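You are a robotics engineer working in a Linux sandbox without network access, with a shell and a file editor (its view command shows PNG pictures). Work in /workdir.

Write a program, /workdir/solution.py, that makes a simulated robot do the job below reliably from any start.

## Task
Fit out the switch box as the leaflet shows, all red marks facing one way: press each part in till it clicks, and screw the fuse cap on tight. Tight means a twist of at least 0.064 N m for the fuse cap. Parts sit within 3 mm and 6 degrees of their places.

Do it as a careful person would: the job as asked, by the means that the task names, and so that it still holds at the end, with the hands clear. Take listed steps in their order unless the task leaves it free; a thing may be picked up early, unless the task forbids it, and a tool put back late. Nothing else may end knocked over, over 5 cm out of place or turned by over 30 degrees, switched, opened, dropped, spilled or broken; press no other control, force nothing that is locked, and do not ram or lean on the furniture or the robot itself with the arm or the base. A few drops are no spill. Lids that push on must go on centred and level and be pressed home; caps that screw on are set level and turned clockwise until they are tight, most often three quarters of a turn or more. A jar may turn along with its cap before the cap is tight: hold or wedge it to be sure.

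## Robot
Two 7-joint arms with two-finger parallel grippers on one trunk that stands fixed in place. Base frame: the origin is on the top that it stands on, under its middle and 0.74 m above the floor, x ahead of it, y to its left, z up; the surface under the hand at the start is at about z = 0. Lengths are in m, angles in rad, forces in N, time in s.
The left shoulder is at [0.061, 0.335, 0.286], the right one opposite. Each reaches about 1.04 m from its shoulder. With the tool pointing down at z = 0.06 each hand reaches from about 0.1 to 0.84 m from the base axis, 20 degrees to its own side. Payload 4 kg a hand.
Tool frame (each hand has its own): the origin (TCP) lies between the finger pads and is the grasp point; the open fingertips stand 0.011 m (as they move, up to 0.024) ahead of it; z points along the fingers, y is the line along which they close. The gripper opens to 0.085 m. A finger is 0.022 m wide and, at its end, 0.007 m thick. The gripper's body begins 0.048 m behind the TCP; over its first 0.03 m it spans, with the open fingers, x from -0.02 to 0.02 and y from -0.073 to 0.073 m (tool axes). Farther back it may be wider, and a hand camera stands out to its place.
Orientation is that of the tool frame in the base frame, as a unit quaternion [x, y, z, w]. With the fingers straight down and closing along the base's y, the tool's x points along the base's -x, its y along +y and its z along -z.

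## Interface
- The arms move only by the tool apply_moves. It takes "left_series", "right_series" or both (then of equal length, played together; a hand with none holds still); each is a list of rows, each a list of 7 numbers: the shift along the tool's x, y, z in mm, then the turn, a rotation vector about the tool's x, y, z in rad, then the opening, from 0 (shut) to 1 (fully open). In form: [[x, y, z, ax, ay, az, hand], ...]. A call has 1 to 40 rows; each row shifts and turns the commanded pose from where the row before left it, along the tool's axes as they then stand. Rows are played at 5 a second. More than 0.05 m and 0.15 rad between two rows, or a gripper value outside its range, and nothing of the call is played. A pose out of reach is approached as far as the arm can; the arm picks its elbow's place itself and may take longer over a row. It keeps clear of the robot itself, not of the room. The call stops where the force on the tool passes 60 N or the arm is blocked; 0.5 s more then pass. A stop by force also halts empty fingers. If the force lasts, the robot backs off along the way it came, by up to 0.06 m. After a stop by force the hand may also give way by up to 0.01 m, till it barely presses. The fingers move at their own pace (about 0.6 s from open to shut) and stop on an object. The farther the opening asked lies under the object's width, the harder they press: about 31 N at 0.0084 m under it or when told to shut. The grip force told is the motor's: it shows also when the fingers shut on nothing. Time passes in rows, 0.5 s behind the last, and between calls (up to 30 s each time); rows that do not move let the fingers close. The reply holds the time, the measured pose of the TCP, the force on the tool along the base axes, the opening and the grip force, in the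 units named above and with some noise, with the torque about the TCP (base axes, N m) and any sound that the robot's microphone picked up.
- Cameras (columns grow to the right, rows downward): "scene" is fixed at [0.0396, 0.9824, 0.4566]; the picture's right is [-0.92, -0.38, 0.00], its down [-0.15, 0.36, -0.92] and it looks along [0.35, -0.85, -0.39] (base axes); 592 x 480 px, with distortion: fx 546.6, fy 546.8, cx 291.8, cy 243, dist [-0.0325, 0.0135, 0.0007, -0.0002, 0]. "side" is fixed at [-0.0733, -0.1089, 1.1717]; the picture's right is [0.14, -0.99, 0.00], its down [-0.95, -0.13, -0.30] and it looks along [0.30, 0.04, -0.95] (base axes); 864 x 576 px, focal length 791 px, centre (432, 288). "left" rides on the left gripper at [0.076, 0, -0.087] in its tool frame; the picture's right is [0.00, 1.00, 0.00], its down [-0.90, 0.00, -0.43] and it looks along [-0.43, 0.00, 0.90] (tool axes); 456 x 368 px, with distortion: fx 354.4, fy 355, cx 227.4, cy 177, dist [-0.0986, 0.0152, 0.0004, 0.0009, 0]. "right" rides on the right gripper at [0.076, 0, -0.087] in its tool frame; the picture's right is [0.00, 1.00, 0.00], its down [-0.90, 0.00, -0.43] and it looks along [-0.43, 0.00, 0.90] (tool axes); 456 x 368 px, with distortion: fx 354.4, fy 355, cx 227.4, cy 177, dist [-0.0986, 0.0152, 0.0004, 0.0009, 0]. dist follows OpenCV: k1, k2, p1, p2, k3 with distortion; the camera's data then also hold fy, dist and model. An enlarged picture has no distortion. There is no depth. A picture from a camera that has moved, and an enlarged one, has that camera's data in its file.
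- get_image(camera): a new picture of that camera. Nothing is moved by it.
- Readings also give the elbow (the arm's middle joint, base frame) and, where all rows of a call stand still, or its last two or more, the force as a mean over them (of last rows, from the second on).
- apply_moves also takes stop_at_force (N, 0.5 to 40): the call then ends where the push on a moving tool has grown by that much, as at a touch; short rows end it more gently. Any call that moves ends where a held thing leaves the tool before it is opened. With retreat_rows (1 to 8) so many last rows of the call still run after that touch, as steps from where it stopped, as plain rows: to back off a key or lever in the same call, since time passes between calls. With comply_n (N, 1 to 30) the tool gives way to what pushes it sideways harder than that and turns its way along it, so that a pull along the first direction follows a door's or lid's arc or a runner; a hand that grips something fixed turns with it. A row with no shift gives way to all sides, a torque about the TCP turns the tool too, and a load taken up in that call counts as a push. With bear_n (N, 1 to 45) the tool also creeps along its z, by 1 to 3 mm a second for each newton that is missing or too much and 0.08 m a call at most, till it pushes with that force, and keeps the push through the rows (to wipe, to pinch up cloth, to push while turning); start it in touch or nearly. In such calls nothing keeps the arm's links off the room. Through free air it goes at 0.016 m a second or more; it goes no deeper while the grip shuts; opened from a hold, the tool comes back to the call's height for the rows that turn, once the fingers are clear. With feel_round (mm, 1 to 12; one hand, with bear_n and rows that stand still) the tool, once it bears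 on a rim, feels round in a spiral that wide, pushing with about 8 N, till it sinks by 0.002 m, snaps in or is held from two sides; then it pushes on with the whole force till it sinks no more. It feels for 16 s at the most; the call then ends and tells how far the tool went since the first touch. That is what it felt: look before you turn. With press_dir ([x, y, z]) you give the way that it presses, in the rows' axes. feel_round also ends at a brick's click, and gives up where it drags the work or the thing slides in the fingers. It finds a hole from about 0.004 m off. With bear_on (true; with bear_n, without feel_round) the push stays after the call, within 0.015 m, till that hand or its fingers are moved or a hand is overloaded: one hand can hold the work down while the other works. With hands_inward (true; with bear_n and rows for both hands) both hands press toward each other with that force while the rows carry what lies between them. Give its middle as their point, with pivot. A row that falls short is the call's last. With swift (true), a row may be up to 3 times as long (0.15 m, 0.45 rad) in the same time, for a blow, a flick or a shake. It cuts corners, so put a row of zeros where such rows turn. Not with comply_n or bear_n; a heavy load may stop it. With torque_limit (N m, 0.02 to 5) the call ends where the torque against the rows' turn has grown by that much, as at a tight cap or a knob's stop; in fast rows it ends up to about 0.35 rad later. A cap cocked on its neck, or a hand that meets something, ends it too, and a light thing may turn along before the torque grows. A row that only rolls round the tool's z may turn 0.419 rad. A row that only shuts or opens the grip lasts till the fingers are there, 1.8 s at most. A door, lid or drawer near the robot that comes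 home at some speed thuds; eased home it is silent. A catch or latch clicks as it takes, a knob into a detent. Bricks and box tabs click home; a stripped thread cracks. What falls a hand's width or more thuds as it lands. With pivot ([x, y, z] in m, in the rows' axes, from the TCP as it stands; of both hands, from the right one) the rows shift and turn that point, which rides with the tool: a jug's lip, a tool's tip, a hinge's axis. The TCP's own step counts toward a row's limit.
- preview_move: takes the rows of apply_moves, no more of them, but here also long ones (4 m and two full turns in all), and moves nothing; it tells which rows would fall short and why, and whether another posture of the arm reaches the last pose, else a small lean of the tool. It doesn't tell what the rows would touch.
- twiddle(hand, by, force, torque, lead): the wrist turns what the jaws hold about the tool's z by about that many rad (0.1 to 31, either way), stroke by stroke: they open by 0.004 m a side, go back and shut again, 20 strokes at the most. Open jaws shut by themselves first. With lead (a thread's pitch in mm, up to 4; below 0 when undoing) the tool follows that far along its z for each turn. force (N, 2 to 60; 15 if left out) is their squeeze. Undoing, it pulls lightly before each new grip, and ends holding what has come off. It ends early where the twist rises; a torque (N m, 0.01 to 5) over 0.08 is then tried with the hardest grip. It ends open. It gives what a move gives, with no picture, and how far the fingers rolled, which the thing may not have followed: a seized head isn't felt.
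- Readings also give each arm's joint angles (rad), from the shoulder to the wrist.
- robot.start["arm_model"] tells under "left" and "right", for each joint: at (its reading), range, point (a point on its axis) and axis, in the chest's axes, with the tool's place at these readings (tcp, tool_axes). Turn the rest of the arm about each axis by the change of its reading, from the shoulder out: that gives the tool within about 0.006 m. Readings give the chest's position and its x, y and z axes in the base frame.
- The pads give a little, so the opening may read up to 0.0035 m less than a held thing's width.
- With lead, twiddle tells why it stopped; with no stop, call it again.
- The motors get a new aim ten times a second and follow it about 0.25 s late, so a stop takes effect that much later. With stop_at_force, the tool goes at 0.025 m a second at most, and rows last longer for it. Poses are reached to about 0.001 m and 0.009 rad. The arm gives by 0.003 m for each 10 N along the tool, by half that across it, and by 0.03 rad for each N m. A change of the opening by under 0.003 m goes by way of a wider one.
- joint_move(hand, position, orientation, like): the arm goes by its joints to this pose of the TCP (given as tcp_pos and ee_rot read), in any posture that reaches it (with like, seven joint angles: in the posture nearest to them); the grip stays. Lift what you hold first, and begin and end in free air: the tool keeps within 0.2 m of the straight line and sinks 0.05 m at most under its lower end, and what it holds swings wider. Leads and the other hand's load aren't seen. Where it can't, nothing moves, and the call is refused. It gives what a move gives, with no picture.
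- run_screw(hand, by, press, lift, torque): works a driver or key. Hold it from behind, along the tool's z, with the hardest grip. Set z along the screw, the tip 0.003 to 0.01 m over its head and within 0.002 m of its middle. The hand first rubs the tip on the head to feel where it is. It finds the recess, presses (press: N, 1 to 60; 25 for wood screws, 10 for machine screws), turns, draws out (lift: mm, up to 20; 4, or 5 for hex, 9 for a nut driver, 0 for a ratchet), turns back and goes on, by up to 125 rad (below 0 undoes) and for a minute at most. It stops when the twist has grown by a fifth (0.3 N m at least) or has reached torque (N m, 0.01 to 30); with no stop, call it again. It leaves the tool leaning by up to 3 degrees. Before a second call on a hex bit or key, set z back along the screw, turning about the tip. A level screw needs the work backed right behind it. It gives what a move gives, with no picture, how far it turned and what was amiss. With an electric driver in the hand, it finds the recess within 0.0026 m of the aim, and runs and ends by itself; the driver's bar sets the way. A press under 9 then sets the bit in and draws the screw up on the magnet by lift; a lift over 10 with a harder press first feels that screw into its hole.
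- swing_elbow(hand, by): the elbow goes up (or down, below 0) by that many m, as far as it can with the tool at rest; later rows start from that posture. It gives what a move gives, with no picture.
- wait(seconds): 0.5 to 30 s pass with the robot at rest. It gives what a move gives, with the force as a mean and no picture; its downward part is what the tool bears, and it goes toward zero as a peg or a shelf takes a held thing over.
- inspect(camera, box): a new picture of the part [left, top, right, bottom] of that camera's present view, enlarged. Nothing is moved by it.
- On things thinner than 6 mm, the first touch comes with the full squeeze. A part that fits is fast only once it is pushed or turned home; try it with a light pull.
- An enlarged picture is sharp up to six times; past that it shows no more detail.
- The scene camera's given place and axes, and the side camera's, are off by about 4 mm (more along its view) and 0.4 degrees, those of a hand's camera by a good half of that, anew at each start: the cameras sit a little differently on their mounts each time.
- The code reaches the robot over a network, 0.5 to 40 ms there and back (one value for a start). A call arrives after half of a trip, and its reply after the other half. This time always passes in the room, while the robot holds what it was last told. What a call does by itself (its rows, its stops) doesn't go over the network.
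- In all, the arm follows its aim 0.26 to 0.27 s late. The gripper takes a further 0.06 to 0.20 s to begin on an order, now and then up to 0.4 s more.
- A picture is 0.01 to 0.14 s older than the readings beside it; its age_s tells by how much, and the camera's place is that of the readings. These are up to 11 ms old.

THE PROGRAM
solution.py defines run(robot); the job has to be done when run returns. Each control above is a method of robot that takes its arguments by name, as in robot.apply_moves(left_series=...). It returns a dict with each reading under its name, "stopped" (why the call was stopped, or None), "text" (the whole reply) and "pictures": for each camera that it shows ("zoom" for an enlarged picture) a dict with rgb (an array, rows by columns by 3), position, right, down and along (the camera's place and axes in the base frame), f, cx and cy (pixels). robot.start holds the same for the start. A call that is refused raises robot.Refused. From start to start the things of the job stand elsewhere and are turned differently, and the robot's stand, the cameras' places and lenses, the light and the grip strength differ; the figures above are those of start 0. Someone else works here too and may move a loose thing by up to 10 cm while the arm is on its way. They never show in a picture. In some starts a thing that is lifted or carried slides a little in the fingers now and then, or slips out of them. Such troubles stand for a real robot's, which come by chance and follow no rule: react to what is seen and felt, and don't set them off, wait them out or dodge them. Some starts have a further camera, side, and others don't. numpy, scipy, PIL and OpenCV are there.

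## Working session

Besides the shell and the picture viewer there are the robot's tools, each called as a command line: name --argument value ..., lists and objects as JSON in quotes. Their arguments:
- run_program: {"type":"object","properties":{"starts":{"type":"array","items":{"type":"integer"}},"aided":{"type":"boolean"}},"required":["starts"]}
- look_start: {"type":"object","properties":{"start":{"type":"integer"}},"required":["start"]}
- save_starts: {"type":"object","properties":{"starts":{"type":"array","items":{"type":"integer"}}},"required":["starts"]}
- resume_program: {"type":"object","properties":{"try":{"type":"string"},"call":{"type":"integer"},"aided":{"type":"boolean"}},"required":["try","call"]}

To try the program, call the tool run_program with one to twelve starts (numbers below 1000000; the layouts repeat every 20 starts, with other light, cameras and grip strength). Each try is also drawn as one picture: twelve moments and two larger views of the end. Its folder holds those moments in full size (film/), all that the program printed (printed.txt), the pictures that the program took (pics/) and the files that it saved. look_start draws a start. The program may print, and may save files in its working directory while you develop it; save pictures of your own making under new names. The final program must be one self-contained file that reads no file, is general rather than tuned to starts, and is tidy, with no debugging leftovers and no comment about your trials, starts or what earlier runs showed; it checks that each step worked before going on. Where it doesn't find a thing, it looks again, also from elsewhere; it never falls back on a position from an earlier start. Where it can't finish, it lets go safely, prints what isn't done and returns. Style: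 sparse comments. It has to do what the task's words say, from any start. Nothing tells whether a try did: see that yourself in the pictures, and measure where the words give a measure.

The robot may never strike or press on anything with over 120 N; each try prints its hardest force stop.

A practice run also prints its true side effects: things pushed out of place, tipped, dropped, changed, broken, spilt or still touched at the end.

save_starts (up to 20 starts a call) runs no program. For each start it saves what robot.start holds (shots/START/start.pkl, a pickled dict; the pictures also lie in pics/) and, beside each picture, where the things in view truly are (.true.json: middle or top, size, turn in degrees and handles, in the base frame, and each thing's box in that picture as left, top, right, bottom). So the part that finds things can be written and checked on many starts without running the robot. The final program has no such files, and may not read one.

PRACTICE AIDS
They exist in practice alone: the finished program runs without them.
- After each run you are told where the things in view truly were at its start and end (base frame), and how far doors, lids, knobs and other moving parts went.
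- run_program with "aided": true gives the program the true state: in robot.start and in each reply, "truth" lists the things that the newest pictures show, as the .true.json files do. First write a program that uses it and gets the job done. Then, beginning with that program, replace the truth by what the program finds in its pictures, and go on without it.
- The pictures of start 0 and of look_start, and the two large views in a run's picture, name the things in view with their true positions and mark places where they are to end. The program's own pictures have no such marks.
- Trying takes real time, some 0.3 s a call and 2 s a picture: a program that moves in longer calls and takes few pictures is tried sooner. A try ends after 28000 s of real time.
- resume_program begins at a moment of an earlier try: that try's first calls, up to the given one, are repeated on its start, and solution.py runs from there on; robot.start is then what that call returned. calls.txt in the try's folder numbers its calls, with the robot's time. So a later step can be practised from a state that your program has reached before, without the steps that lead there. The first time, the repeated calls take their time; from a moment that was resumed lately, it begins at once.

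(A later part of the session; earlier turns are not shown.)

```bash
cd /workdir; cat src/see.py src/scout.py
```

```text
from hand import *

PARTS = {'pilot lamp': 1, 'narrow switch': 2, 'three-pin socket': 1, 'fan regulator': 1, 'fuse holder': 1, 'two-pin socket': 1,
         'wide switch': 1, 'frame': 2, 'fuse': 1, 'knob': 1, 'fuse cap': 1, 'adaptor': 1, 'night lamp': 1}
FREE = (0.004, 0.004, 0.004, 0.15, 0.15, 0.15)
LEVEL = (0.004, 0.004, 0.003, 1e-4, 1e-4, 0.1)
FINE = (2, 1.2, 0.7, 0.5)


class Thing:
    def __init__(self, kind, T, fit=1.0, views=()):
        self.kind, self.shape, self.T, self.fit, self.views = kind, SHAPES[kind], T, fit, list(views)
        self.sure = fit > (0.9, 0.78 if self.upright else 1, 0.68, 0.63)[len(views)]
        self.worth, self.looks, self.failed = 0, 0, []

    @property
    def middle(self):
        return apply(self.T, self.shape.middle)

    @property
    def corners(self):
        return apply(self.T, self.shape.corners)

    @property
    def upright(self):
        return self.T[2, 2] > 0.996

    @property
    def solid(self):
        return self.sure or self.fit > 0.62

    def distance(self, P):
        return self.shape.distance(apply(inv(self.T), P))

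    def failures(self, arm, G):
        """How often a grasp like each of G has gone wrong with this arm."""
        return sum((np.abs(self.T @ G - T)[:, :3, :3].max((1, 2)) < 0.3) * 1.0 for by, T in self.failed if by is arm)


def judged(kind, T, views, slack, axes=np.eye(3)):
    """The thing of this kind that fits the pictures best near pose T. A frame's brown is too like wood to count in full."""
    T = refine(SHAPES[kind], views, T, slack, FINE, axes)
    fit, area, share = verdict(SHAPES[kind], views, T)
    fit *= 1.17 if kind == 'frame' else 1
    thing = Thing(kind, T, fit * min(1, 0.4 + 0.7 * share), views)
    thing.worth = (fit - (0.55 if thing.upright else 0.58)) * area
    return thing


def bare(view):
    wood, blue, brown = (LIKENESS[view.colour, PAINT[p]] for p in ('wood', 'blue', 'brown'))
    seam = np.minimum(*(cv2.dilate(m, np.ones((5, 5))) for m in (wood, blue))) > 0.5
    return seam | (wood + blue > 0.3) & (brown < 0.7)


def unclaimed(view, things):
    free = view.open > 0
    for thing in things:
        if thing.kind != 'tray':
            margin = 0.015 if thing.kind in ('leaflet', 'trunk', 'arm base') else 0.003
            claimed = view.cover(thing.shape, thing.T, 1 + int(margin * view.f / view.eye[2]))
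            if thing.kind == 'rack':
                claimed &= np.max([LIKENESS[view.colour, PAINT[p]] for p in ('cream', 'red', 'green', 'yellow', 'brown')], 0) < 0.95
            free &= ~claimed
    return free


def skin(shape, T, view):
    """Points just under the faces that the view shows, and the share of each."""
    i, area = shape.spots_seen(apply(inv(T), view.eye))
    return apply(T, shape.spot[i] - 0.0015 * shape.normal[i]), area / max(area.sum(), 1)


def blobs(view, free, framing):
    """Points, a little above the ground, of each patch of the free pixels that is frame-coloured, or else not bare."""
    size = int(np.clip(0.003 * view.f / view.eye[2], 2, 9))
    odd = ~bare(view) & free & ((LIKENESS[view.colour, PAINT['brown']] > 0.7) == framing)
    odd = cv2.morphologyEx(np.uint8(odd), cv2.MORPH_OPEN, np.ones((size, size)))
    _, label = cv2.connectedComponents(cv2.dilate(odd, np.ones((size * (12 if framing else 1),) * 2)))
    label *= odd
    for k in 1 + np.argsort(-np.bincount(label.ravel())[1:]):
        P = view.ground(np.argwhere(label == k)[:, ::-1].astype(float), 0.015)
        if len(P) / view.scale(P.mean(0)) ** 2 > (300 if framing else 50) * MM ** 2:
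            yield P


def guesses(views, P, kinds, upright, floor):
    """Kinds and poses of what shows at the points P, the likeliest first."""
    found, view = [], views[-1]
    for kind in kinds:
        shape, step = SHAPES[kind], 0.003 if kind == 'fuse' else 0.005
        places = view.ground(view.project(P), floor + shape.middle[2]) * (X + Y) + floor * Z
        if kind == 'frame':
            places = (places[::len(P) // 100 + 1, None] + np.r_[level(ring(0.027, 16), 0), level(ring(0.027, 16), 0.009)]).reshape(-1, 3)
        places = np.unique((places / [step, step, MM]).round(), axis=0) * [step, step, MM]
        standing = upright or kind == 'frame'
        T, score = search(shape, views, resting(shape, turns(shape, step, standing), places[::len(places) // 1500 + 1]), step, standing)
        found += [(s / shape.radius, kind, guess) for s, guess in zip(score, T)]
    return [guess[1:] for guess in sorted(found, key=lambda guess: -guess[0])]


def identify(views, P, kinds, new, earlier, floor):
    """The new thing that best explains what shows at the points P, standing if it can be; None if there is none."""
    best = None
    for upright, slack in ((True, LEVEL), (False, FREE)):
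        starts = itertools.islice((guess for guess in guesses(views, P, kinds, upright, floor) if new(*guess)), 10)
        things = [thing for thing in (judged(*guess, views, slack) for guess in starts) if new(thing.kind, thing.T)]
        for thing in earlier:
            if thing.upright == upright:
                things.append(judged(thing.kind, thing.T, views, slack))
                things[-1].worth += 0.03 * abs(things[-1].worth)
        if things:
            top = max(things, key=lambda thing: thing.worth)
            if top.shape.symmetry == 1:
                things += [judged(top.kind, top.T @ pose(rot(Z, k * np.pi / 2)), views, slack) for k in (1, 2, 3)]
            best = max(things + [best] * bool(best), key=lambda thing: thing.worth)
        if best and best.fit > 0.8:
            break
    return best


def striped(T, view):
    """The knob's pose turned to where its red stripe points."""
    face = np.c_[np.mgrid[-13:13:0.2, -13:13:0.2].reshape(2, -1).T * MM, np.full(130 ** 2, 0.0169)]
    red = face[LIKENESS[view.pick(view.colour, apply(T, face)), PAINT['red']] > 0.5, :2]
    if len(red) < 300:
        return T
    axis = np.linalg.eigh(np.cov(red.T))[1][:, 1]
    x, y = axis * np.sign(axis @ red.mean(0))
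    return T @ pose(rot(Z, np.arctan2(-x, y)))


def overturned(shape, T):
    return T @ pose(rot(X, np.pi), 2 * shape.middle[2] * Z)


def twins(shape, T, fine=False):
    """The poses in which the shape looks as at T."""
    n = 360 if fine and shape.symmetry > 2 else shape.symmetry
    return np.array([T @ pose(R) for R in rot(Z, np.arange(n) * 2 * np.pi / n)])
from plan import *

LOOKS = 40
BOX_TOP = 0.042
# Heights at which ground must be seen free to count as bare: some parts stand on thin pins.
LEVELS = (0.004, 0.022)


def cells(P):
    return tuple(np.moveaxis(((P - GROUND[0, 0]) / CELL)[..., :2].round().astype(int).clip(0, np.array(GROUND.shape[:2]) - 1), -1, 0))


def around(p, radius):
    return p + np.concatenate([level(ring(r, 12), 0) for r in np.arange(0, radius, 0.004)])


class Scout:
    """Finds things with the hand cameras and keeps track of them."""

    def __init__(self, room):
        self.room, self.wanted, self.box_used = room, dict(PARTS), False
        self.doubt()

    def doubt(self, spot=None):
        """Forgets which ground was seen bare, so that it is looked over anew, first round the spot."""
        self.clear = np.zeros((*GROUND.shape[:2], len(LEVELS)), bool)
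        self.odd, self.interest = np.zeros(GROUND.shape[:2], np.float32), np.ones(GROUND.shape[:2], np.float32)
        self.box_looks = []
        if spot is not None:
            self.odd += np.exp(-np.linalg.norm(GROUND - spot * (X + Y), axis=2) / 0.08)

    def look(self, arm, P=None, pad=0, at=None):
        """A picture in which all known things but the one looked at count as being in the way."""
        view = arm.picture(P, pad)
        others = [thing for thing in self.room.things + [arm.held] if thing and thing is not at and thing.solid]
        view.blockers = [(gripper(arm.gap, False), arm.T, 0.001)] + [(thing.shape, thing.T, -0.0005) for thing in others]
        for shape, T, _ in view.blockers[:1] + [(t.shape, t.T, 0) for t in others if t.kind in ('trunk', 'arm base') or t is arm.held]:
            view.open[view.cover(shape, T, int(view.f / 100))] = 0
        return view

    def visit(self, spot, distance, arms=None, eyes=()):
        """Brings a camera to where it sees the spot well, from another side than the given eyes."""
        room, found, tries = self.room, [], 0
        R = np.array([rot(Z, turn) @ rot(Y, lean) @ DOWN for turn in np.arange(24) * np.pi / 12 for lean in (0, 0.25, -0.25)])
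        for arm in arms or room.arms:
            for far in (1, 1.25, 1.6):
                T = np.array([pose(r, spot - r @ (arm.camera[:3, 3] + arm.camera[:3, 2] * distance * far)) for r in R])
                T = aloft(T, arm.outline())
                q, valid = arm.chain.solve(T)
                eye = (T @ arm.camera)[:, :3, 3]
                cost = 0.3 * np.abs(q - arm.q).max(1) + 4 * np.arccos(-T[:, 2, 2].clip(-1, 1)) + 3 * (far - 1) + (arm is not room.active)
                cost += 5 * max(np.linalg.norm(spot[:2] - arm.chain.shoulder[:2]) - 0.55, 0)
                cost += sum(3 * np.maximum(unit((eye - spot)[:, :2]) @ unit((other - spot)[:2]), 0) for other in eyes)
                found += [(cost[i], arm, T[i], q[i], eye[i]) for i in np.flatnonzero(valid)]
        target = spot + level(ring(0.03, 6), 0.01)
        for i, (cost, arm, T, q, eye) in enumerate(found):
            hidden = sum(t.shape.hides(apply(inv(t.T), target), apply(inv(t.T), eye)).mean() for t in room.of('leaflet', 'trunk', 'arm base'))
            found[i] = cost + 8 * hidden, arm, T, q
        for _, arm, T, q in sorted(found, key=lambda option: option[0]):
            if room.spare(arm, q[None], arm.outline())[0] > 0.025:
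                try:
                    room.travel(arm, T)
                    return arm
                except Trouble:
                    tries += 1
                    if tries > 3:
                        raise
        raise Trouble('no place to look from')

    def survey(self):
        """Looks all round with both hands and finds the table, the leaflet, the box and the trays."""
        room, views = self.room, {}
        room.things = room.of('trunk', 'arm base')
        for arm in room.arms:
            arm.line(lifted(arm.T, 0.36 - arm.T[2, 3]))
        for arm, y in zip(room.arms, (0.28, -0.25)):
            T = np.array([pose(R @ DOWN, (0.3, y, 0.36)) for R in rot(Z, np.arange(5) * np.pi / 2.5)])
            q, valid = arm.chain.solve(T)
            views[arm] = []
            for i in np.argsort(-q[:, 6] * arm.q[6]):
                if valid[i] and room.route(arm, T[i]):
                    room.move(arm, T[i])
                    views[arm].append(self.look(arm))
        every = sum(views.values(), [])
        room.table, top = find_table(every)
        leaflet = Thing('leaflet', find_leaflet(every, room.table, top))
        room.box = Thing('box', find_box(SHAPES['box'], every, GROUND[::5, ::5][self.inside(GROUND[::5, ::5])]))
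        room.things += [leaflet, room.box]
        room.choose_homes()
        for arm in room.arms[::-1]:
            self.calibrate(arm)
            for view in views[arm]:
                view.T = view.given @ arm.mount
        leaflet.T = refine(leaflet.shape, every, leaflet.T, FLAT, (8, 5, 3, 2))
        room.things += [Thing('tray', T) for T in find_trays(every)]
        if room.of('tray'):
            T = np.array([tray.T @ pose(R, 0.004 * Z) for tray in room.of('tray') for R in rot(Z, np.arange(4) * np.pi / 2)])
            rack = refine(SHAPES['rack'], every, search(SHAPES['rack'], every, T, 0.006, True, 2)[0][0], FLAT)
            room.things.append(Thing('rack', rack))
        self.expect()
        for view in every:
            self.note(view)

    def expect(self):
        """Supposes missing parts that are hard to spot to be at their places on the rack."""
        for rack, (kind, at) in itertools.product(self.room.of('rack'), RACK_PLACES):
            guess = Thing(kind, rack.T @ pose(p=np.multiply(at, MM)), 0.6)
            if kind in self.missing() and all(np.linalg.norm(part.middle - guess.middle) > 0.03 for part in self.room.of(kind)):
                self.room.things.append(guess)

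    def calibrate(self, arm):
        """Measures how the arm's camera sits on its mount, by the box seen from all sides."""
        box = self.room.box
        for _ in range(4):
            views = []
            for distance in (0.42, 0.3, 0.42, 0.3):
                self.visit(box.middle, distance, [arm], [view.eye for view in views])
                views.append(self.look(arm, box.corners, 0.015, box))
            starts = [refine(box.shape, views, box.T @ pose(R), FLAT, (8, 5, 3)) for R in rot(Z, np.array([0, np.pi]))]
            T, mount = calibrate(box.shape, views, max(starts, key=lambda T: support(box.shape, views, T, 0.003)), FLAT)
            if min(support(box.shape, [view], T)[0] for view in views) > BOX_SEEN:
                box.T, arm.mount = T, mount
                return
            self.find_box(arm)
        raise Trouble('the box was not made out')

    def find_box(self, arm):
        box, eyes = self.room.box, []
        for _ in range(3):
            self.visit(box.middle, 0.42, [arm], eyes)
            view = self.look(arm, at=box)
            eyes.append(view.eye)
            T = find_box(box.shape, [view], GROUND[::3, ::3][np.linalg.norm(GROUND[::3, ::3] - box.middle, axis=2) < 0.2])
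            if support(box.shape, [view], T, 0.002)[0] > BOX_SEEN:
                box.T = T
                return self.room.choose_homes()
        raise Trouble('the box was not found')

    def track_box(self, arm):
        """Measures where the box stands now; finds it anew, from higher up, if it has been moved."""
        box = self.room.box
        view = self.look(arm, at=box)
        T = refine(box.shape, [view], box.T, (0.003, 0.003, 1e-4, 1e-4, 1e-4, 0.01))
        there = support(box.shape, [view], T)[0] > BOX_SEEN
        if there:
            box.T = T
        else:
            self.find_box(arm)
        return there

    def inside(self, P):
        return ((P[..., :2] > self.room.table[0] + 0.02) & (P[..., :2] < self.room.table[1] - 0.02)).all(-1)

    def missing(self):
        return [kind for kind, count in self.wanted.items() if sum(part.sure for part in self.room.of(kind)) < count]

    def kinds(self, framing):
        """What an unknown thing may be. The fuse is too plain to be looked for unless it is missing."""
        return [kind for kind, count in self.wanted.items()
                if count and (kind == 'frame') == framing and not (kind == 'fuse' and self.room.of(kind))]

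    def fresh(self, view, framing):
        """The patches in the view that nothing known explains and where no other view showed bare ground."""
        for P in blobs(view, unclaimed(view, self.room.things), framing):
            inside = self.inside(P)
            if inside.mean() > 0.5:
                covered = [np.unique(np.c_[cells(view.ground(view.project(P[inside]), z))], axis=0) for z in LEVELS]
                if framing or any((~self.clear[(*covered[k].T, k)]).sum() > 2 for k in range(len(LEVELS))):
                    yield P[inside]

    def note(self, view):
        """Marks the ground that shows bare or odd, and drops parts that prove not to be there."""
        ground = bare(view) & (view.open > 0)
        for part in self.room.of(*PARTS):
            if part.kind not in ('frame', 'fuse') and view.pick(ground, apply(part.T, part.shape.spot)).mean() > 0.75:
                self.forget(part)
        size = int(0.005 * view.f / view.eye[2]) | 1
        self.clear |= view.pick(cv2.erode(np.uint8(ground), np.ones((size, size))), GROUND[:, :, None] + np.outer(LEVELS, Z)) > 0
        for P in self.fresh(view, False):
            self.odd[cells(P)] = 1

    def forget(self, part):
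        if part in self.room.things:
            self.room.things.remove(part)
        if part.sure:
            self.doubt(part.middle)
        else:
            self.clear[np.linalg.norm(GROUND - part.middle * (X + Y), axis=2) < 0.025] = True

    def settled(self, part):
        """The part set level on what it stands on, if it stands."""
        view, shape, floor, found = part.views[-1], part.shape, self.room.floor(part.middle), []
        if part.kind in ('fuse', 'frame') and part.T[:3, 2] @ (2 * Z - unit(part.middle)) < 0:
            part.T = overturned(shape, part.T)
        R = rot(Z, np.arctan2(part.T[1, 0], part.T[0, 0]))
        for z in (0.054, 0.042, 0.023, 0.011, 0.004, 0) if part.upright else ():
            T = pose(R, view.ground(view.project(part.middle), z + shape.middle[2]) - R @ shape.middle)
            foot = apply(T, shape.cloud[shape.cloud[:, 2] < MM])
            borne = any(((t.distance(foot - MM * Z) < 0) & (t.distance(foot + MM * Z) > 0)).any() for t in self.room.of('tray', 'rack', 'box'))
            if abs(z - part.T[2, 3]) < 0.012 and (borne or z == floor):
                found.append(judged(part.kind, T, part.views, FLAT))
        low = part.corners[:, 2].min() - floor
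        if not found and len(part.views) == 1 and abs(low) < 0.008:
            part.T = shifted(part.T, view.ground(view.project(part.middle), part.middle[2] - low) - part.middle)
        part = next((thing for thing in found if thing.fit > max(t.fit for t in found + [part] * int(low > 0)) - 0.06), part)
        if part.kind == 'knob':
            part.T = striped(part.T, view)
        return part

    def make_out(self, views, P, kinds, earlier=(), floor=0):
        """The part at the points P that is neither a known thing nor a piece of the box, if there is one."""
        view, box = views[-1], self.room.box
        boxless = unclaimed(view, [thing for thing in self.room.things if thing is not box])
        free = boxless & unclaimed(view, [box])

        def new(kind, T):
            P, share = skin(SHAPES[kind], T, view)
            return (view.pick(free, P) | view.pick(boxless, P) & (P[:, 2] > BOX_TOP) & (box.distance(P) > 0)) @ share > 0.3

        part = identify(views, P, kinds, new, earlier, floor + 0.002)
        if part:
            P, share = skin(part.shape, part.T, view)
            return self.settled(part) if (box.distance(P) < 0) @ share < 0.5 else None

    def scan_box(self):
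        """Looks for a missing part on top of the box."""
        box, eyes = self.room.box, list(self.box_looks)
        self.box_looks.append(box.middle)
        arm = self.visit(box.middle + 0.03 * Z, 0.32, eyes=eyes)
        view = self.look(arm, box.corners, 0.02, box)
        self.box_looks[-1] = view.eye
        if self.track_box(arm):
            top = apply(box.T, np.mgrid[-100:101:4, -80:81:4, 60:61].reshape(3, -1).T * MM)
            part = self.make_out([view], top, self.missing(), floor=BOX_TOP + 0.004)
            self.room.things += [part] if part and part.fit > 0.5 else []
        self.scan(arm)

    def scan(self, arm):
        """Looks at the ground under the camera and, while parts are missing, makes out whatever is new on it."""
        room, view = self.room, self.look(arm)
        self.note(view)
        whole = cv2.erode(np.uint8(~view.cover(*view.blockers[0][:2], int(view.f / 100))), np.ones((9, 9)), borderValue=0)
        self.interest[view.pick(cv2.erode(whole * view.open, np.ones((45, 45)), borderValue=0), GROUND) > 0] *= 0.2
        for framing in (True, False):
            for P in self.fresh(view, framing):
                if not set(self.missing()) & set(self.kinds(framing)) or not framing and not view.pick(whole, P).all():
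                    continue
                close, area = view if framing else self.look(arm, P, 0.03), view.scale(P.mean(0)) ** -2
                for _ in range(3):
                    part = self.make_out([close], P, self.kinds(framing))
                    if not part or part.fit < 0.45:
                        break
                    room.things.append(part)
                    P = P[~close.pick(close.cover(part.shape, part.T, int(close.f / 150)), P)]
                    if not part.solid or len(P) * area < (300 if framing else 100) * MM ** 2:
                        break

    def examine(self, arm, part):
        """Looks closely at a part and puts what is really there in its place, if anything is."""
        view, framing = self.look(arm, part.corners, 0.02, part), part.kind == 'frame'
        self.room.things.remove(part)
        P = apply(part.T, part.shape.spot) if framing else around(part.middle, 0.015)
        floor = part.corners[:, 2].min() * (part.corners[:, 2].min() > 0.02)
        seen = self.make_out([view], P, self.kinds(framing), [part], floor)
        if seen and not seen.sure and part.views:
            both = self.make_out(part.views[-2:] + [view], P, self.kinds(framing), [part, seen], floor)
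            if not both or both.fit > min(seen.fit - 0.1, 0.62) and verdict(both.shape, [view], both.T)[0] > 0.5:
                seen = both
        if not seen or seen.fit < 0.52:
            self.forget(part)
            return None
        if seen.kind == part.kind:
            if seen.kind == 'fuse' and seen.T[:3, 2] @ part.T[:3, 2] < 0:
                seen.T = overturned(seen.shape, seen.T)
            seen.T = min(twins(seen.shape, seen.T, True), key=lambda T: np.abs(T - part.T).sum())
            seen.sure |= part.sure and seen.fit > 0.8
        seen.failed, seen.looks = part.failed, part.looks
        self.room.things.append(seen)
        return seen

    def unknown(self):
        """For each ground cell, how much it is worth a look."""
        unknown = np.uint8(self.inside(GROUND) & ~self.clear.all(2))
        for thing in self.room.things:
            if thing.kind != 'tray':
                for points, _ in thing.shape.solids:
                    hull = cv2.convexHull(np.int32(cells(apply(thing.T, points * MM))[::-1]).T.copy())
                    cv2.polylines(cv2.fillConvexPoly(unknown, hull, 0), [hull], True, 0, 5)
        return cv2.morphologyEx(unknown, cv2.MORPH_OPEN, np.ones((2, 2))) * self.interest

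    def look_on(self):
        """Takes the most telling look: at a doubtful part, else at odd or unseen ground. If none is left, doubts all."""
        room, missing, unknown = self.room, self.missing(), self.unknown()
        odd, unseen = (cv2.GaussianBlur(m, (0, 0), 6) * 72 * np.pi for m in (unknown * self.odd, unknown))
        unsure = [part for part in room.of(*PARTS) if not part.sure and part.looks < 4]
        part = max(unsure, key=lambda part: part.fit + 0.2 * (part.kind in missing), default=None)
        if part and (odd.max() < 5 or part.kind in missing):
            part.looks += 1
            arm = self.visit(part.middle, 0.3 if part.kind == 'frame' else 0.25, eyes=[view.eye for view in part.views])
            self.examine(arm, part)
            self.scan(arm)
        elif self.box_used and len(self.box_looks) < 1 + (odd.max() < 5) + (unseen.max() < 5):
            self.scan_box()
        elif unseen.max() > 5:
            spot = GROUND.reshape(-1, 3)[np.argmax(odd if odd.max() >= 5 else unseen)]
            self.interest[np.linalg.norm(GROUND - spot, axis=2) < 0.06] *= 0.3
            self.scan(self.visit(np.r_[spot[:2].clip(*room.table + [[0.12], [-0.12]]), 0], 0.34))
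        else:
            room.things = [thing for thing in room.things if thing.sure]
            for part in room.of(*PARTS):
                part.sure, part.looks = False, 0
            self.doubt()
            self.expect()

    def seek(self, kind=None):
        """Looks about till all parts are known for sure, though not for long once the given kind is."""
        for look in range(LOOKS):
            if not self.missing():
                self.room.things = [thing for thing in self.room.things if thing.sure]
            if not self.missing() or look > 8 and any(part.sure for part in self.room.of(kind)):
                return
            with contextlib.suppress(Trouble):
                self.look_on()
```

```bash
cd /workdir; cat src/kin.py src/arm.py src/room.py
```

```text
from geom import *


class Chain:
    """Kinematics of one arm, for many postures at once."""

    def __init__(self, model, chest):
        self.range = np.array(model['range'])
        self.axis, self.point = np.array(model['axis'], float), np.array(model['point']) + chest
        self.axis /= np.linalg.norm(self.axis, axis=1)[:, None]
        self.tool = pose(Rot.from_matrix(np.array(model['tool_axes']).T).as_matrix(), np.array(model['tcp']) + chest)
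        links = self.links(-np.array([model['at']]))[0]
        self.point = np.einsum('jab,jb->ja', links[:, :3, :3], self.point) + links[:, :3, 3]
        self.axis = np.einsum('jab,jb->ja', links[:, :3, :3], self.axis)
        self.tool = links[6] @ self.tool
        self.sign = np.sign(self.axis[:, 1] + self.axis[:, 2])
        self.shoulder = np.r_[self.point[0, :2], self.point[1, 2]]
        self.upper, self.fore, self.hand = np.diff([*self.point[[1, 3, 5], 2], self.tool[2, 3]])

    def links(self, q):
        out, T = np.empty((len(q), 7, 4, 4)), np.eye(4)
        for j in range(7):
            E = np.tile(np.eye(4), (len(q), 1, 1))
            E[:, :3, :3] = rot(self.axis[j], q[:, j])
            E[:, :3, 3] = self.point[j] - E[:, :3, :3] @ self.point[j]
            out[:, j] = T = T @ E
        return out

    def solve(self, T):
        """Elbow-up postures for tool poses T, and which of them are valid."""
        Y, Z = np.eye(3)[1:]
        w = T[:, :3, 3] - self.hand * T[:, :3, 2] - self.shoulder
        d = np.linalg.norm(w, axis=1)
        a, b = self.upper, self.fore
        q = np.zeros((len(T), 7))
        q[:, 0] = np.arctan2(w[:, 1], w[:, 0])
        q[:, 3] = np.arccos(np.clip((d * d - a * a - b * b) / (2 * a * b), -0.9, 0.99))
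        q[:, 1] = np.arccos(w[:, 2] / d) - np.arctan2(b * np.sin(q[:, 3]), a + b * np.cos(q[:, 3]))
        W = (rot(Z, q[:, 0]) @ rot(Y, q[:, 1] + q[:, 3])).transpose(0, 2, 1) @ T[:, :3, :3] @ self.tool[:3, :3].T
        q[:, 4] = np.arctan(W[:, 1, 2] / (W[:, 0, 2] + 1e-12))
        W = rot(Z, -q[:, 4]) @ W
        q[:, 5] = np.arctan2(W[:, 0, 2], W[:, 2, 2])
        q[:, 6] = np.arctan2(W[:, 1, 0], W[:, 1, 1])
        q *= self.sign
        for _ in range(5):
            L = self.links(q)
            now = L[:, 6] @ self.tool
            err = np.c_[T[:, :3, 3] - now[:, :3, 3],
                        0.3 * Rot.from_matrix(T[:, :3, :3] @ now[:, :3, :3].transpose(0, 2, 1)).as_rotvec()]
            ax = np.einsum('njab,jb->nja', L[:, :, :3, :3], self.axis)
            pt = np.einsum('njab,jb->nja', L[:, :, :3, :3], self.point) + L[:, :, :3, 3]
            J = np.concatenate([np.cross(ax, now[:, None, :3, 3] - pt), 0.3 * ax], 2)
            q += (J @ np.linalg.solve(J.transpose(0, 2, 1) @ J + 1e-5 * np.eye(6), err[..., None]))[..., 0]
        q[:, 6] = (q[:, 6] + np.pi) % (2 * np.pi) - np.pi
        ok = (np.linalg.norm(err, axis=1) < 1e-3) & (q > self.range[:, 0] + 0.04).all(1) & (q < self.range[:, 1] - 0.04).all(1)
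        return q, ok
from see import *
from kin import *

STILL = [0, 0, 0, 0, 0, 0]
SLIP_ALARM = 'left the tool'
# Balls that cover an arm: shares of foot, shoulder, elbow, wrist and TCP, and radius.
BALLS = np.array([[1 - s, s, 0, 0, 0, 0.055] for s in (0.2, 0.45, 0.7, 1)] + [[0, 1 - s, s, 0, 0, 0.06] for s in np.arange(1, 7) / 6]
                 + [[0, 0, 1 - s, s, 0, 0.055] for s in np.arange(1, 6) / 5] + [[0, 0, 0, 1 - s, s, 0.05] for s in (0.2, 0.4)]
                 + [[0, 0, 0, 0.35, 0.65, 0.11], [0, 0, 0, 0.05, 0.95, 0.07]])


class Trouble(Exception):
    pass


class Arm:
    """One arm with its gripper and camera."""

    def __init__(self, robot, hand, readings):
        self.robot, self.hand, self.readings = robot, hand, readings
        self.chain = Chain(robot.start['arm_model'][hand], np.array(robot.start['chest position']))
        self.lens = robot.start['pictures'][hand]
        self.camera, self.mount = inv(self.T) @ View(self.lens).given, np.eye(4)
        self.aim, self.opening, self.home = self.T, WIDEST, None
        self.held = self.grasp = self.origin = None

    def read(self, name):
        return np.array(self.readings[f'{self.hand}_{name}'])

    @property
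    def T(self):
        return pose(Rot.from_quat(self.read('ee_rot')).as_matrix(), self.read('tcp_pos'))

    @property
    def q(self):
        return self.read('joint angles')

    @property
    def gap(self):
        return float(self.read('finger_gap'))

    @property
    def span(self):
        """The width of the held part between the fingers."""
        return np.ptp(self.held.shape.corners @ self.grasp[:3, 1])

    @property
    def holding(self):
        return bool(self.held) and self.gap > max(self.span - 0.0055, 0.0012)

    def call(self, control, **arguments):
        """Runs a control, counts the latches heard to take or give, and tells why it stopped, if it did."""
        try:
            reply = getattr(self.robot, control)(**arguments)
        except self.robot.Refused as refusal:
            raise Trouble(f'{control} refused: {refusal}') from None
        self.readings.update(reply)
        heard = ' '.join(line for line in reply['text'].splitlines() if line.startswith('heard'))
        self.readings['clicks'] += heard.count('snap') - heard.count('pop')
        if self.held:
            self.held.T = self.T @ inv(self.grasp)
            if not self.holding:
                self.aim = self.T
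                raise Trouble(f'the {self.held.kind} slipped out of the fingers')
        return reply['stopped']

    def rows(self, rows, **options):
        series = [[*map(float, row), self.opening / WIDEST] for row in rows]
        stopped = self.call('apply_moves', **{f'{self.hand}_series': series}, **options)
        for row in rows:
            self.aim = self.aim @ pose(Rot.from_rotvec(row[3:]).as_matrix(), np.array(row[:3]) * MM)
        if stopped or 'bear_n' in options:
            self.aim = self.T
        return stopped

    def line(self, T, step=0.03, **options):
        D = inv(self.aim) @ T
        turn = rotvec(D[:3, :3])
        n = min(int(max(np.linalg.norm(D[:3, 3]) / step, np.linalg.norm(turn) / 0.14)) + 1, 40)
        stopped = self.rows([[*Rot.from_rotvec(-turn * i / n).apply(D[:3, 3]) / n / MM, *turn / n] for i in range(n)], **options)
        return self.line(T, step, **options) if SLIP_ALARM in (stopped or '') else stopped

    def bear(self, force, rows=6, **options):
        """Pushes straight down, giving way sideways unless other options are given."""
        self.rows([STILL] * rows, bear_n=force, press_dir=(-self.T[2, :3]).tolist(), **options or {'comply_n': 1})

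    def grip(self, opening):
        if opening != self.opening:
            self.opening = float(np.clip(opening, 0, WIDEST))
            self.rows([STILL])

    def go(self, T, q=None):
        if q is None:
            (q,), (valid,) = self.chain.solve(T[None])
            if not valid:
                raise Trouble('out of reach')
        stopped = self.call('joint_move', hand=self.hand, position=T[:3, 3].tolist(), like=q.tolist(),
                            orientation=Rot.from_matrix(T[:3, :3]).as_quat().tolist())
        self.aim = self.T if stopped else T
        if SLIP_ALARM in (stopped or ''):
            self.go(T, q)
        elif stopped:
            raise Trouble(stopped)

    def picture(self, P=None, pad=0):
        """An undistorted picture of the whole view, or an enlarged one of the points P."""
        size = np.array(self.lens['rgb'].shape[1::-1])
        low, high = np.zeros(2), size
        if P is not None:
            c = apply(inv(self.T @ self.camera @ self.mount), P)
            x = np.clip(c[:, :2] / c[:, 2:], -1, 1)
            uv = x * (1 + self.lens.get('dist', [0])[0] * (x ** 2).sum(1, keepdims=True)) * self.lens['f'] + [self.lens['cx'], self.lens['cy']]
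            pad = pad / c[:, 2].mean() * self.lens['f']
            low, high = np.clip(uv.min(0) - pad, 0, size - 40), np.clip(uv.max(0) + pad, 40, size)
        return View(self.robot.inspect(camera=self.hand, box=[int(v) for v in (*low, *high)])['pictures']['zoom'], self.mount)

    def body(self, q):
        """The centres of the arm's balls and the tool's poses in postures q."""
        L = self.chain.links(q)
        T = L[:, 6] @ self.chain.tool
        joints = [L[:, j, :3, :3] @ self.chain.point[j] + L[:, j, :3, 3] for j in (1, 3, 5)]
        return BALLS[:, :5] @ np.stack([joints[0] * (X + Y), *joints, T[:, :3, 3]], 1), T

    def outline(self):
        """Points on the gripper and on what it holds, in the tool's frame."""
        cloud = gripper(self.gap).cloud
        return np.r_[cloud, apply(inv(self.grasp), self.held.shape.corners)] if self.held else cloud
from arm import *

HIGH = 0.125
SHELF_DEPTH, SHELF_HEIGHT = 0.25, 0.75


def carried(T, P):
    return P @ T[..., :3, :3].swapaxes(-1, -2) + T[..., None, :3, 3]


def backed(T, distance):
    return T @ pose(p=-distance * Z)


def lifted(T, height):
    T = T.copy()
    T[..., 2, 3] += height
    return T


def aloft(T, outline):
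    """The tool's poses raised till hand and load pass over all that lies on the table."""
    return lifted(T, np.maximum(HIGH - carried(T, outline)[..., 2].min(-1), 0))


def shortest(length, passable):
    """The shortest way from node 0 to node 1 by passable edges, which are only checked as needed."""
    passable = functools.lru_cache(None)(passable)
    for _ in range(400):
        way, before = [0], dijkstra(length, indices=1, return_predecessors=True)[1]
        while before[way[-1]] >= 0:
            way.append(before[way[-1]])
        blocked = next((edge for edge in zip(way, way[1:]) if not passable(*edge)), None)
        if not blocked:
            return way if way[-1] == 1 else None
        length[blocked] = length[blocked[::-1]] = np.inf


class Room:
    """What stands where, and how the arms get about in it."""

    def __init__(self, robot):
        self.readings = dict(robot.start, clicks=0)
        self.arms = [Arm(robot, hand, self.readings) for hand in ('left', 'right')]
        self.things = [Thing('trunk', np.eye(4))] + [Thing('arm base', pose(p=arm.chain.shoulder * (X + Y))) for arm in self.arms]
        self.table, self.box, self.active = np.array([[-1.0, -1], [1, 1]]), None, self.arms[0]

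    @property
    def clicks(self):
        return self.readings['clicks']

    def of(self, *kinds):
        return [thing for thing in self.things if thing.kind in kinds]

    def floor(self, p):
        return 0.004 * any(np.abs(apply(inv(tray.T), p)).max() < 0.155 for tray in self.of('tray'))

    def other(self, arm):
        return self.arms[arm is self.arms[0]]

    def spare(self, arm, q, outline):
        """For each posture, the least distance from walls, tall things and the robot itself."""
        other = self.other(arm)
        balls, T = arm.body(q)
        P = np.concatenate([balls[:, 5:-2], carried(T, outline)], 1)
        r = np.r_[BALLS[5:-2, 5], np.zeros(len(outline))]
        x, y, z = np.moveaxis(P, 2, 0)
        (_, right), (back, left) = self.table
        room = [back - 0.01 - x, y - right - 0.01, left + 0.05 - y, np.maximum(back - SHELF_DEPTH - x, SHELF_HEIGHT - z), z - 0.05 + (r == 0)]
        for thing in self.of('leaflet', 'trunk'):
            room.append(thing.distance(P.reshape(-1, 3)).reshape(x.shape))
        there = other.body((other.q if other.home is None else other.home[1])[None])[0][0]
        room.append((np.linalg.norm(P[:, :, None] - there, axis=3) - BALLS[:, 5]).min(2))
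        room.append((np.linalg.norm(P[:, :, None] - balls[:, None, :8], axis=3) - BALLS[:8, 5]).min(2) - 0.015 + (np.arange(len(r)) < 8))
        return (np.min(room, 0) - r).min(1)

    def clearance(self, T, gap, skip=None):
        """The least distance of the gripper at pose T from the table and the things on it."""
        hand = gripper(gap)
        points = apply(T, hand.cloud)
        least = points[:, 2].min()
        for thing in self.things:
            if thing is not skip and thing.solid and np.linalg.norm(thing.middle - T[:3, 3]) < thing.shape.radius + 0.26:
                P = apply(inv(T) @ thing.T, thing.shape.cloud)
                P = P[((P > hand.corners.min(0) - 0.01) & (P < hand.corners.max(0) + 0.01)).all(1)]
                near = points[np.linalg.norm(points - thing.middle, axis=1) < thing.shape.radius + 0.01]
                least = min(least, hand.distance(P).min(initial=1), thing.distance(near).min(initial=1))
        return least

    def passable(self, arm, a, b, outline, leeway):
        """Whether the straight way between two postures is clear, or at least not much tighter than its ends."""
        way = np.linspace(a, b, int(np.abs(b - a).max() / 0.08) + 3)
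        P = carried(arm.body(way)[1], outline)
        bow, low = np.linalg.norm(P[:, 0] - np.linspace(P[0, 0], P[-1, 0], len(P)), axis=1).max(), P[..., 2].min(1)
        if bow > 0.19 or low.min() < max(min(HIGH, low[0], low[-1]) - 0.02, min(low[0], low[-1]) - 0.045):
            return False
        spare = self.spare(arm, way, outline)
        return spare.min() > min(0.02, spare[0] - leeway, spare[-1] - leeway)

    def route(self, arm, T):
        """A short clear way by the joints to pose T, as poses with their postures; None if none is found."""
        chain, outline, rng = arm.chain, arm.outline(), np.random.default_rng(0)
        ends = np.array([arm.T, T] + [lifted(end, h) for end in (arm.T, T) for h in (0.08, 0.18)])
        known, valid = chain.solve(ends)
        if not valid[1]:
            return None
        known[0], valid[0] = arm.q, True
        hubs = np.tile(chain.solve(pose(DOWN, chain.shoulder + [0.3, 0, 0.04])[None])[0], (9, 1))
        hubs[:, 0], hubs[:, 6] = np.linspace(-2, 2, 9), known[:2, 6].mean()
        for count, leeway in ((0, 0.003), (100, 0.003), (300, 0.012)):
            mixed = rng.dirichlet([1, 1, 1], count) @ [*known[:2], hubs[4]] + rng.normal(0, [0.5, 0.3, 0, 0.3, 0.1, 0.3, 0.2], (count, 7))
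            q = np.r_[known[valid], hubs, mixed.clip(*(chain.range + [0.1, -0.1]).T)]
            poses = np.r_[ends[valid], arm.body(q[valid.sum():])[1]]
            keep = (self.spare(arm, q, outline) > 0.02) & (carried(poses, outline)[..., 2].min(1) > HIGH - 0.001)
            keep[:valid.sum()] = True
            q, poses = q[keep], poses[keep]
            way = shortest(np.abs(q[:, None] - q).max(2) + 0.3, lambda i, j: self.passable(arm, q[i], q[j], outline, leeway))
            if way:
                return [(poses[i], q[i]) for i in way[1:]]

    def rise(self, arm):
        T = aloft(arm.aim, arm.outline())
        if T[2, 3] > arm.aim[2, 3] + 0.003 and arm.line(T):
            raise Trouble(arm.readings['stopped'])

    def move(self, arm, T):
        self.rise(arm)
        way = self.route(arm, T)
        if not way:
            raise Trouble('no clear way')
        for step in way:
            arm.go(*step)

    def park(self, arm):
        if arm.home is not None and np.abs(arm.q - arm.home[1]).max() > 0.1:
            self.move(arm, arm.home[0])

    def travel(self, arm, T):
        """Brings the tool to T from above, with the other arm out of the way."""
        self.park(self.other(arm))
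        self.active = arm
        above = aloft(T, arm.outline())
        self.move(arm, above)
        if above[2, 3] > T[2, 3] + 0.001:
            arm.go(T)

    def choose_homes(self):
        for arm, side in zip(self.arms, (1, -1)):
            R = rot(Z, side * np.linspace(0, 1.6, 17))
            T = np.array([pose(turn @ rot(Z, np.pi) @ DOWN, arm.chain.shoulder + turn @ [0.26, 0, 0.04]) for turn in R])
            q, valid = arm.chain.solve(T)
            away = np.minimum(np.linalg.norm(T[:, :2, 3] - self.box.middle[:2], axis=1), 0.5) - 0.001 * np.arange(len(T))
            k = np.argmax(away - 10 * np.maximum(0.04 - self.spare(arm, q, arm.outline()), 0) - 10 * ~valid)
            arm.home = T[k], q[k]
```

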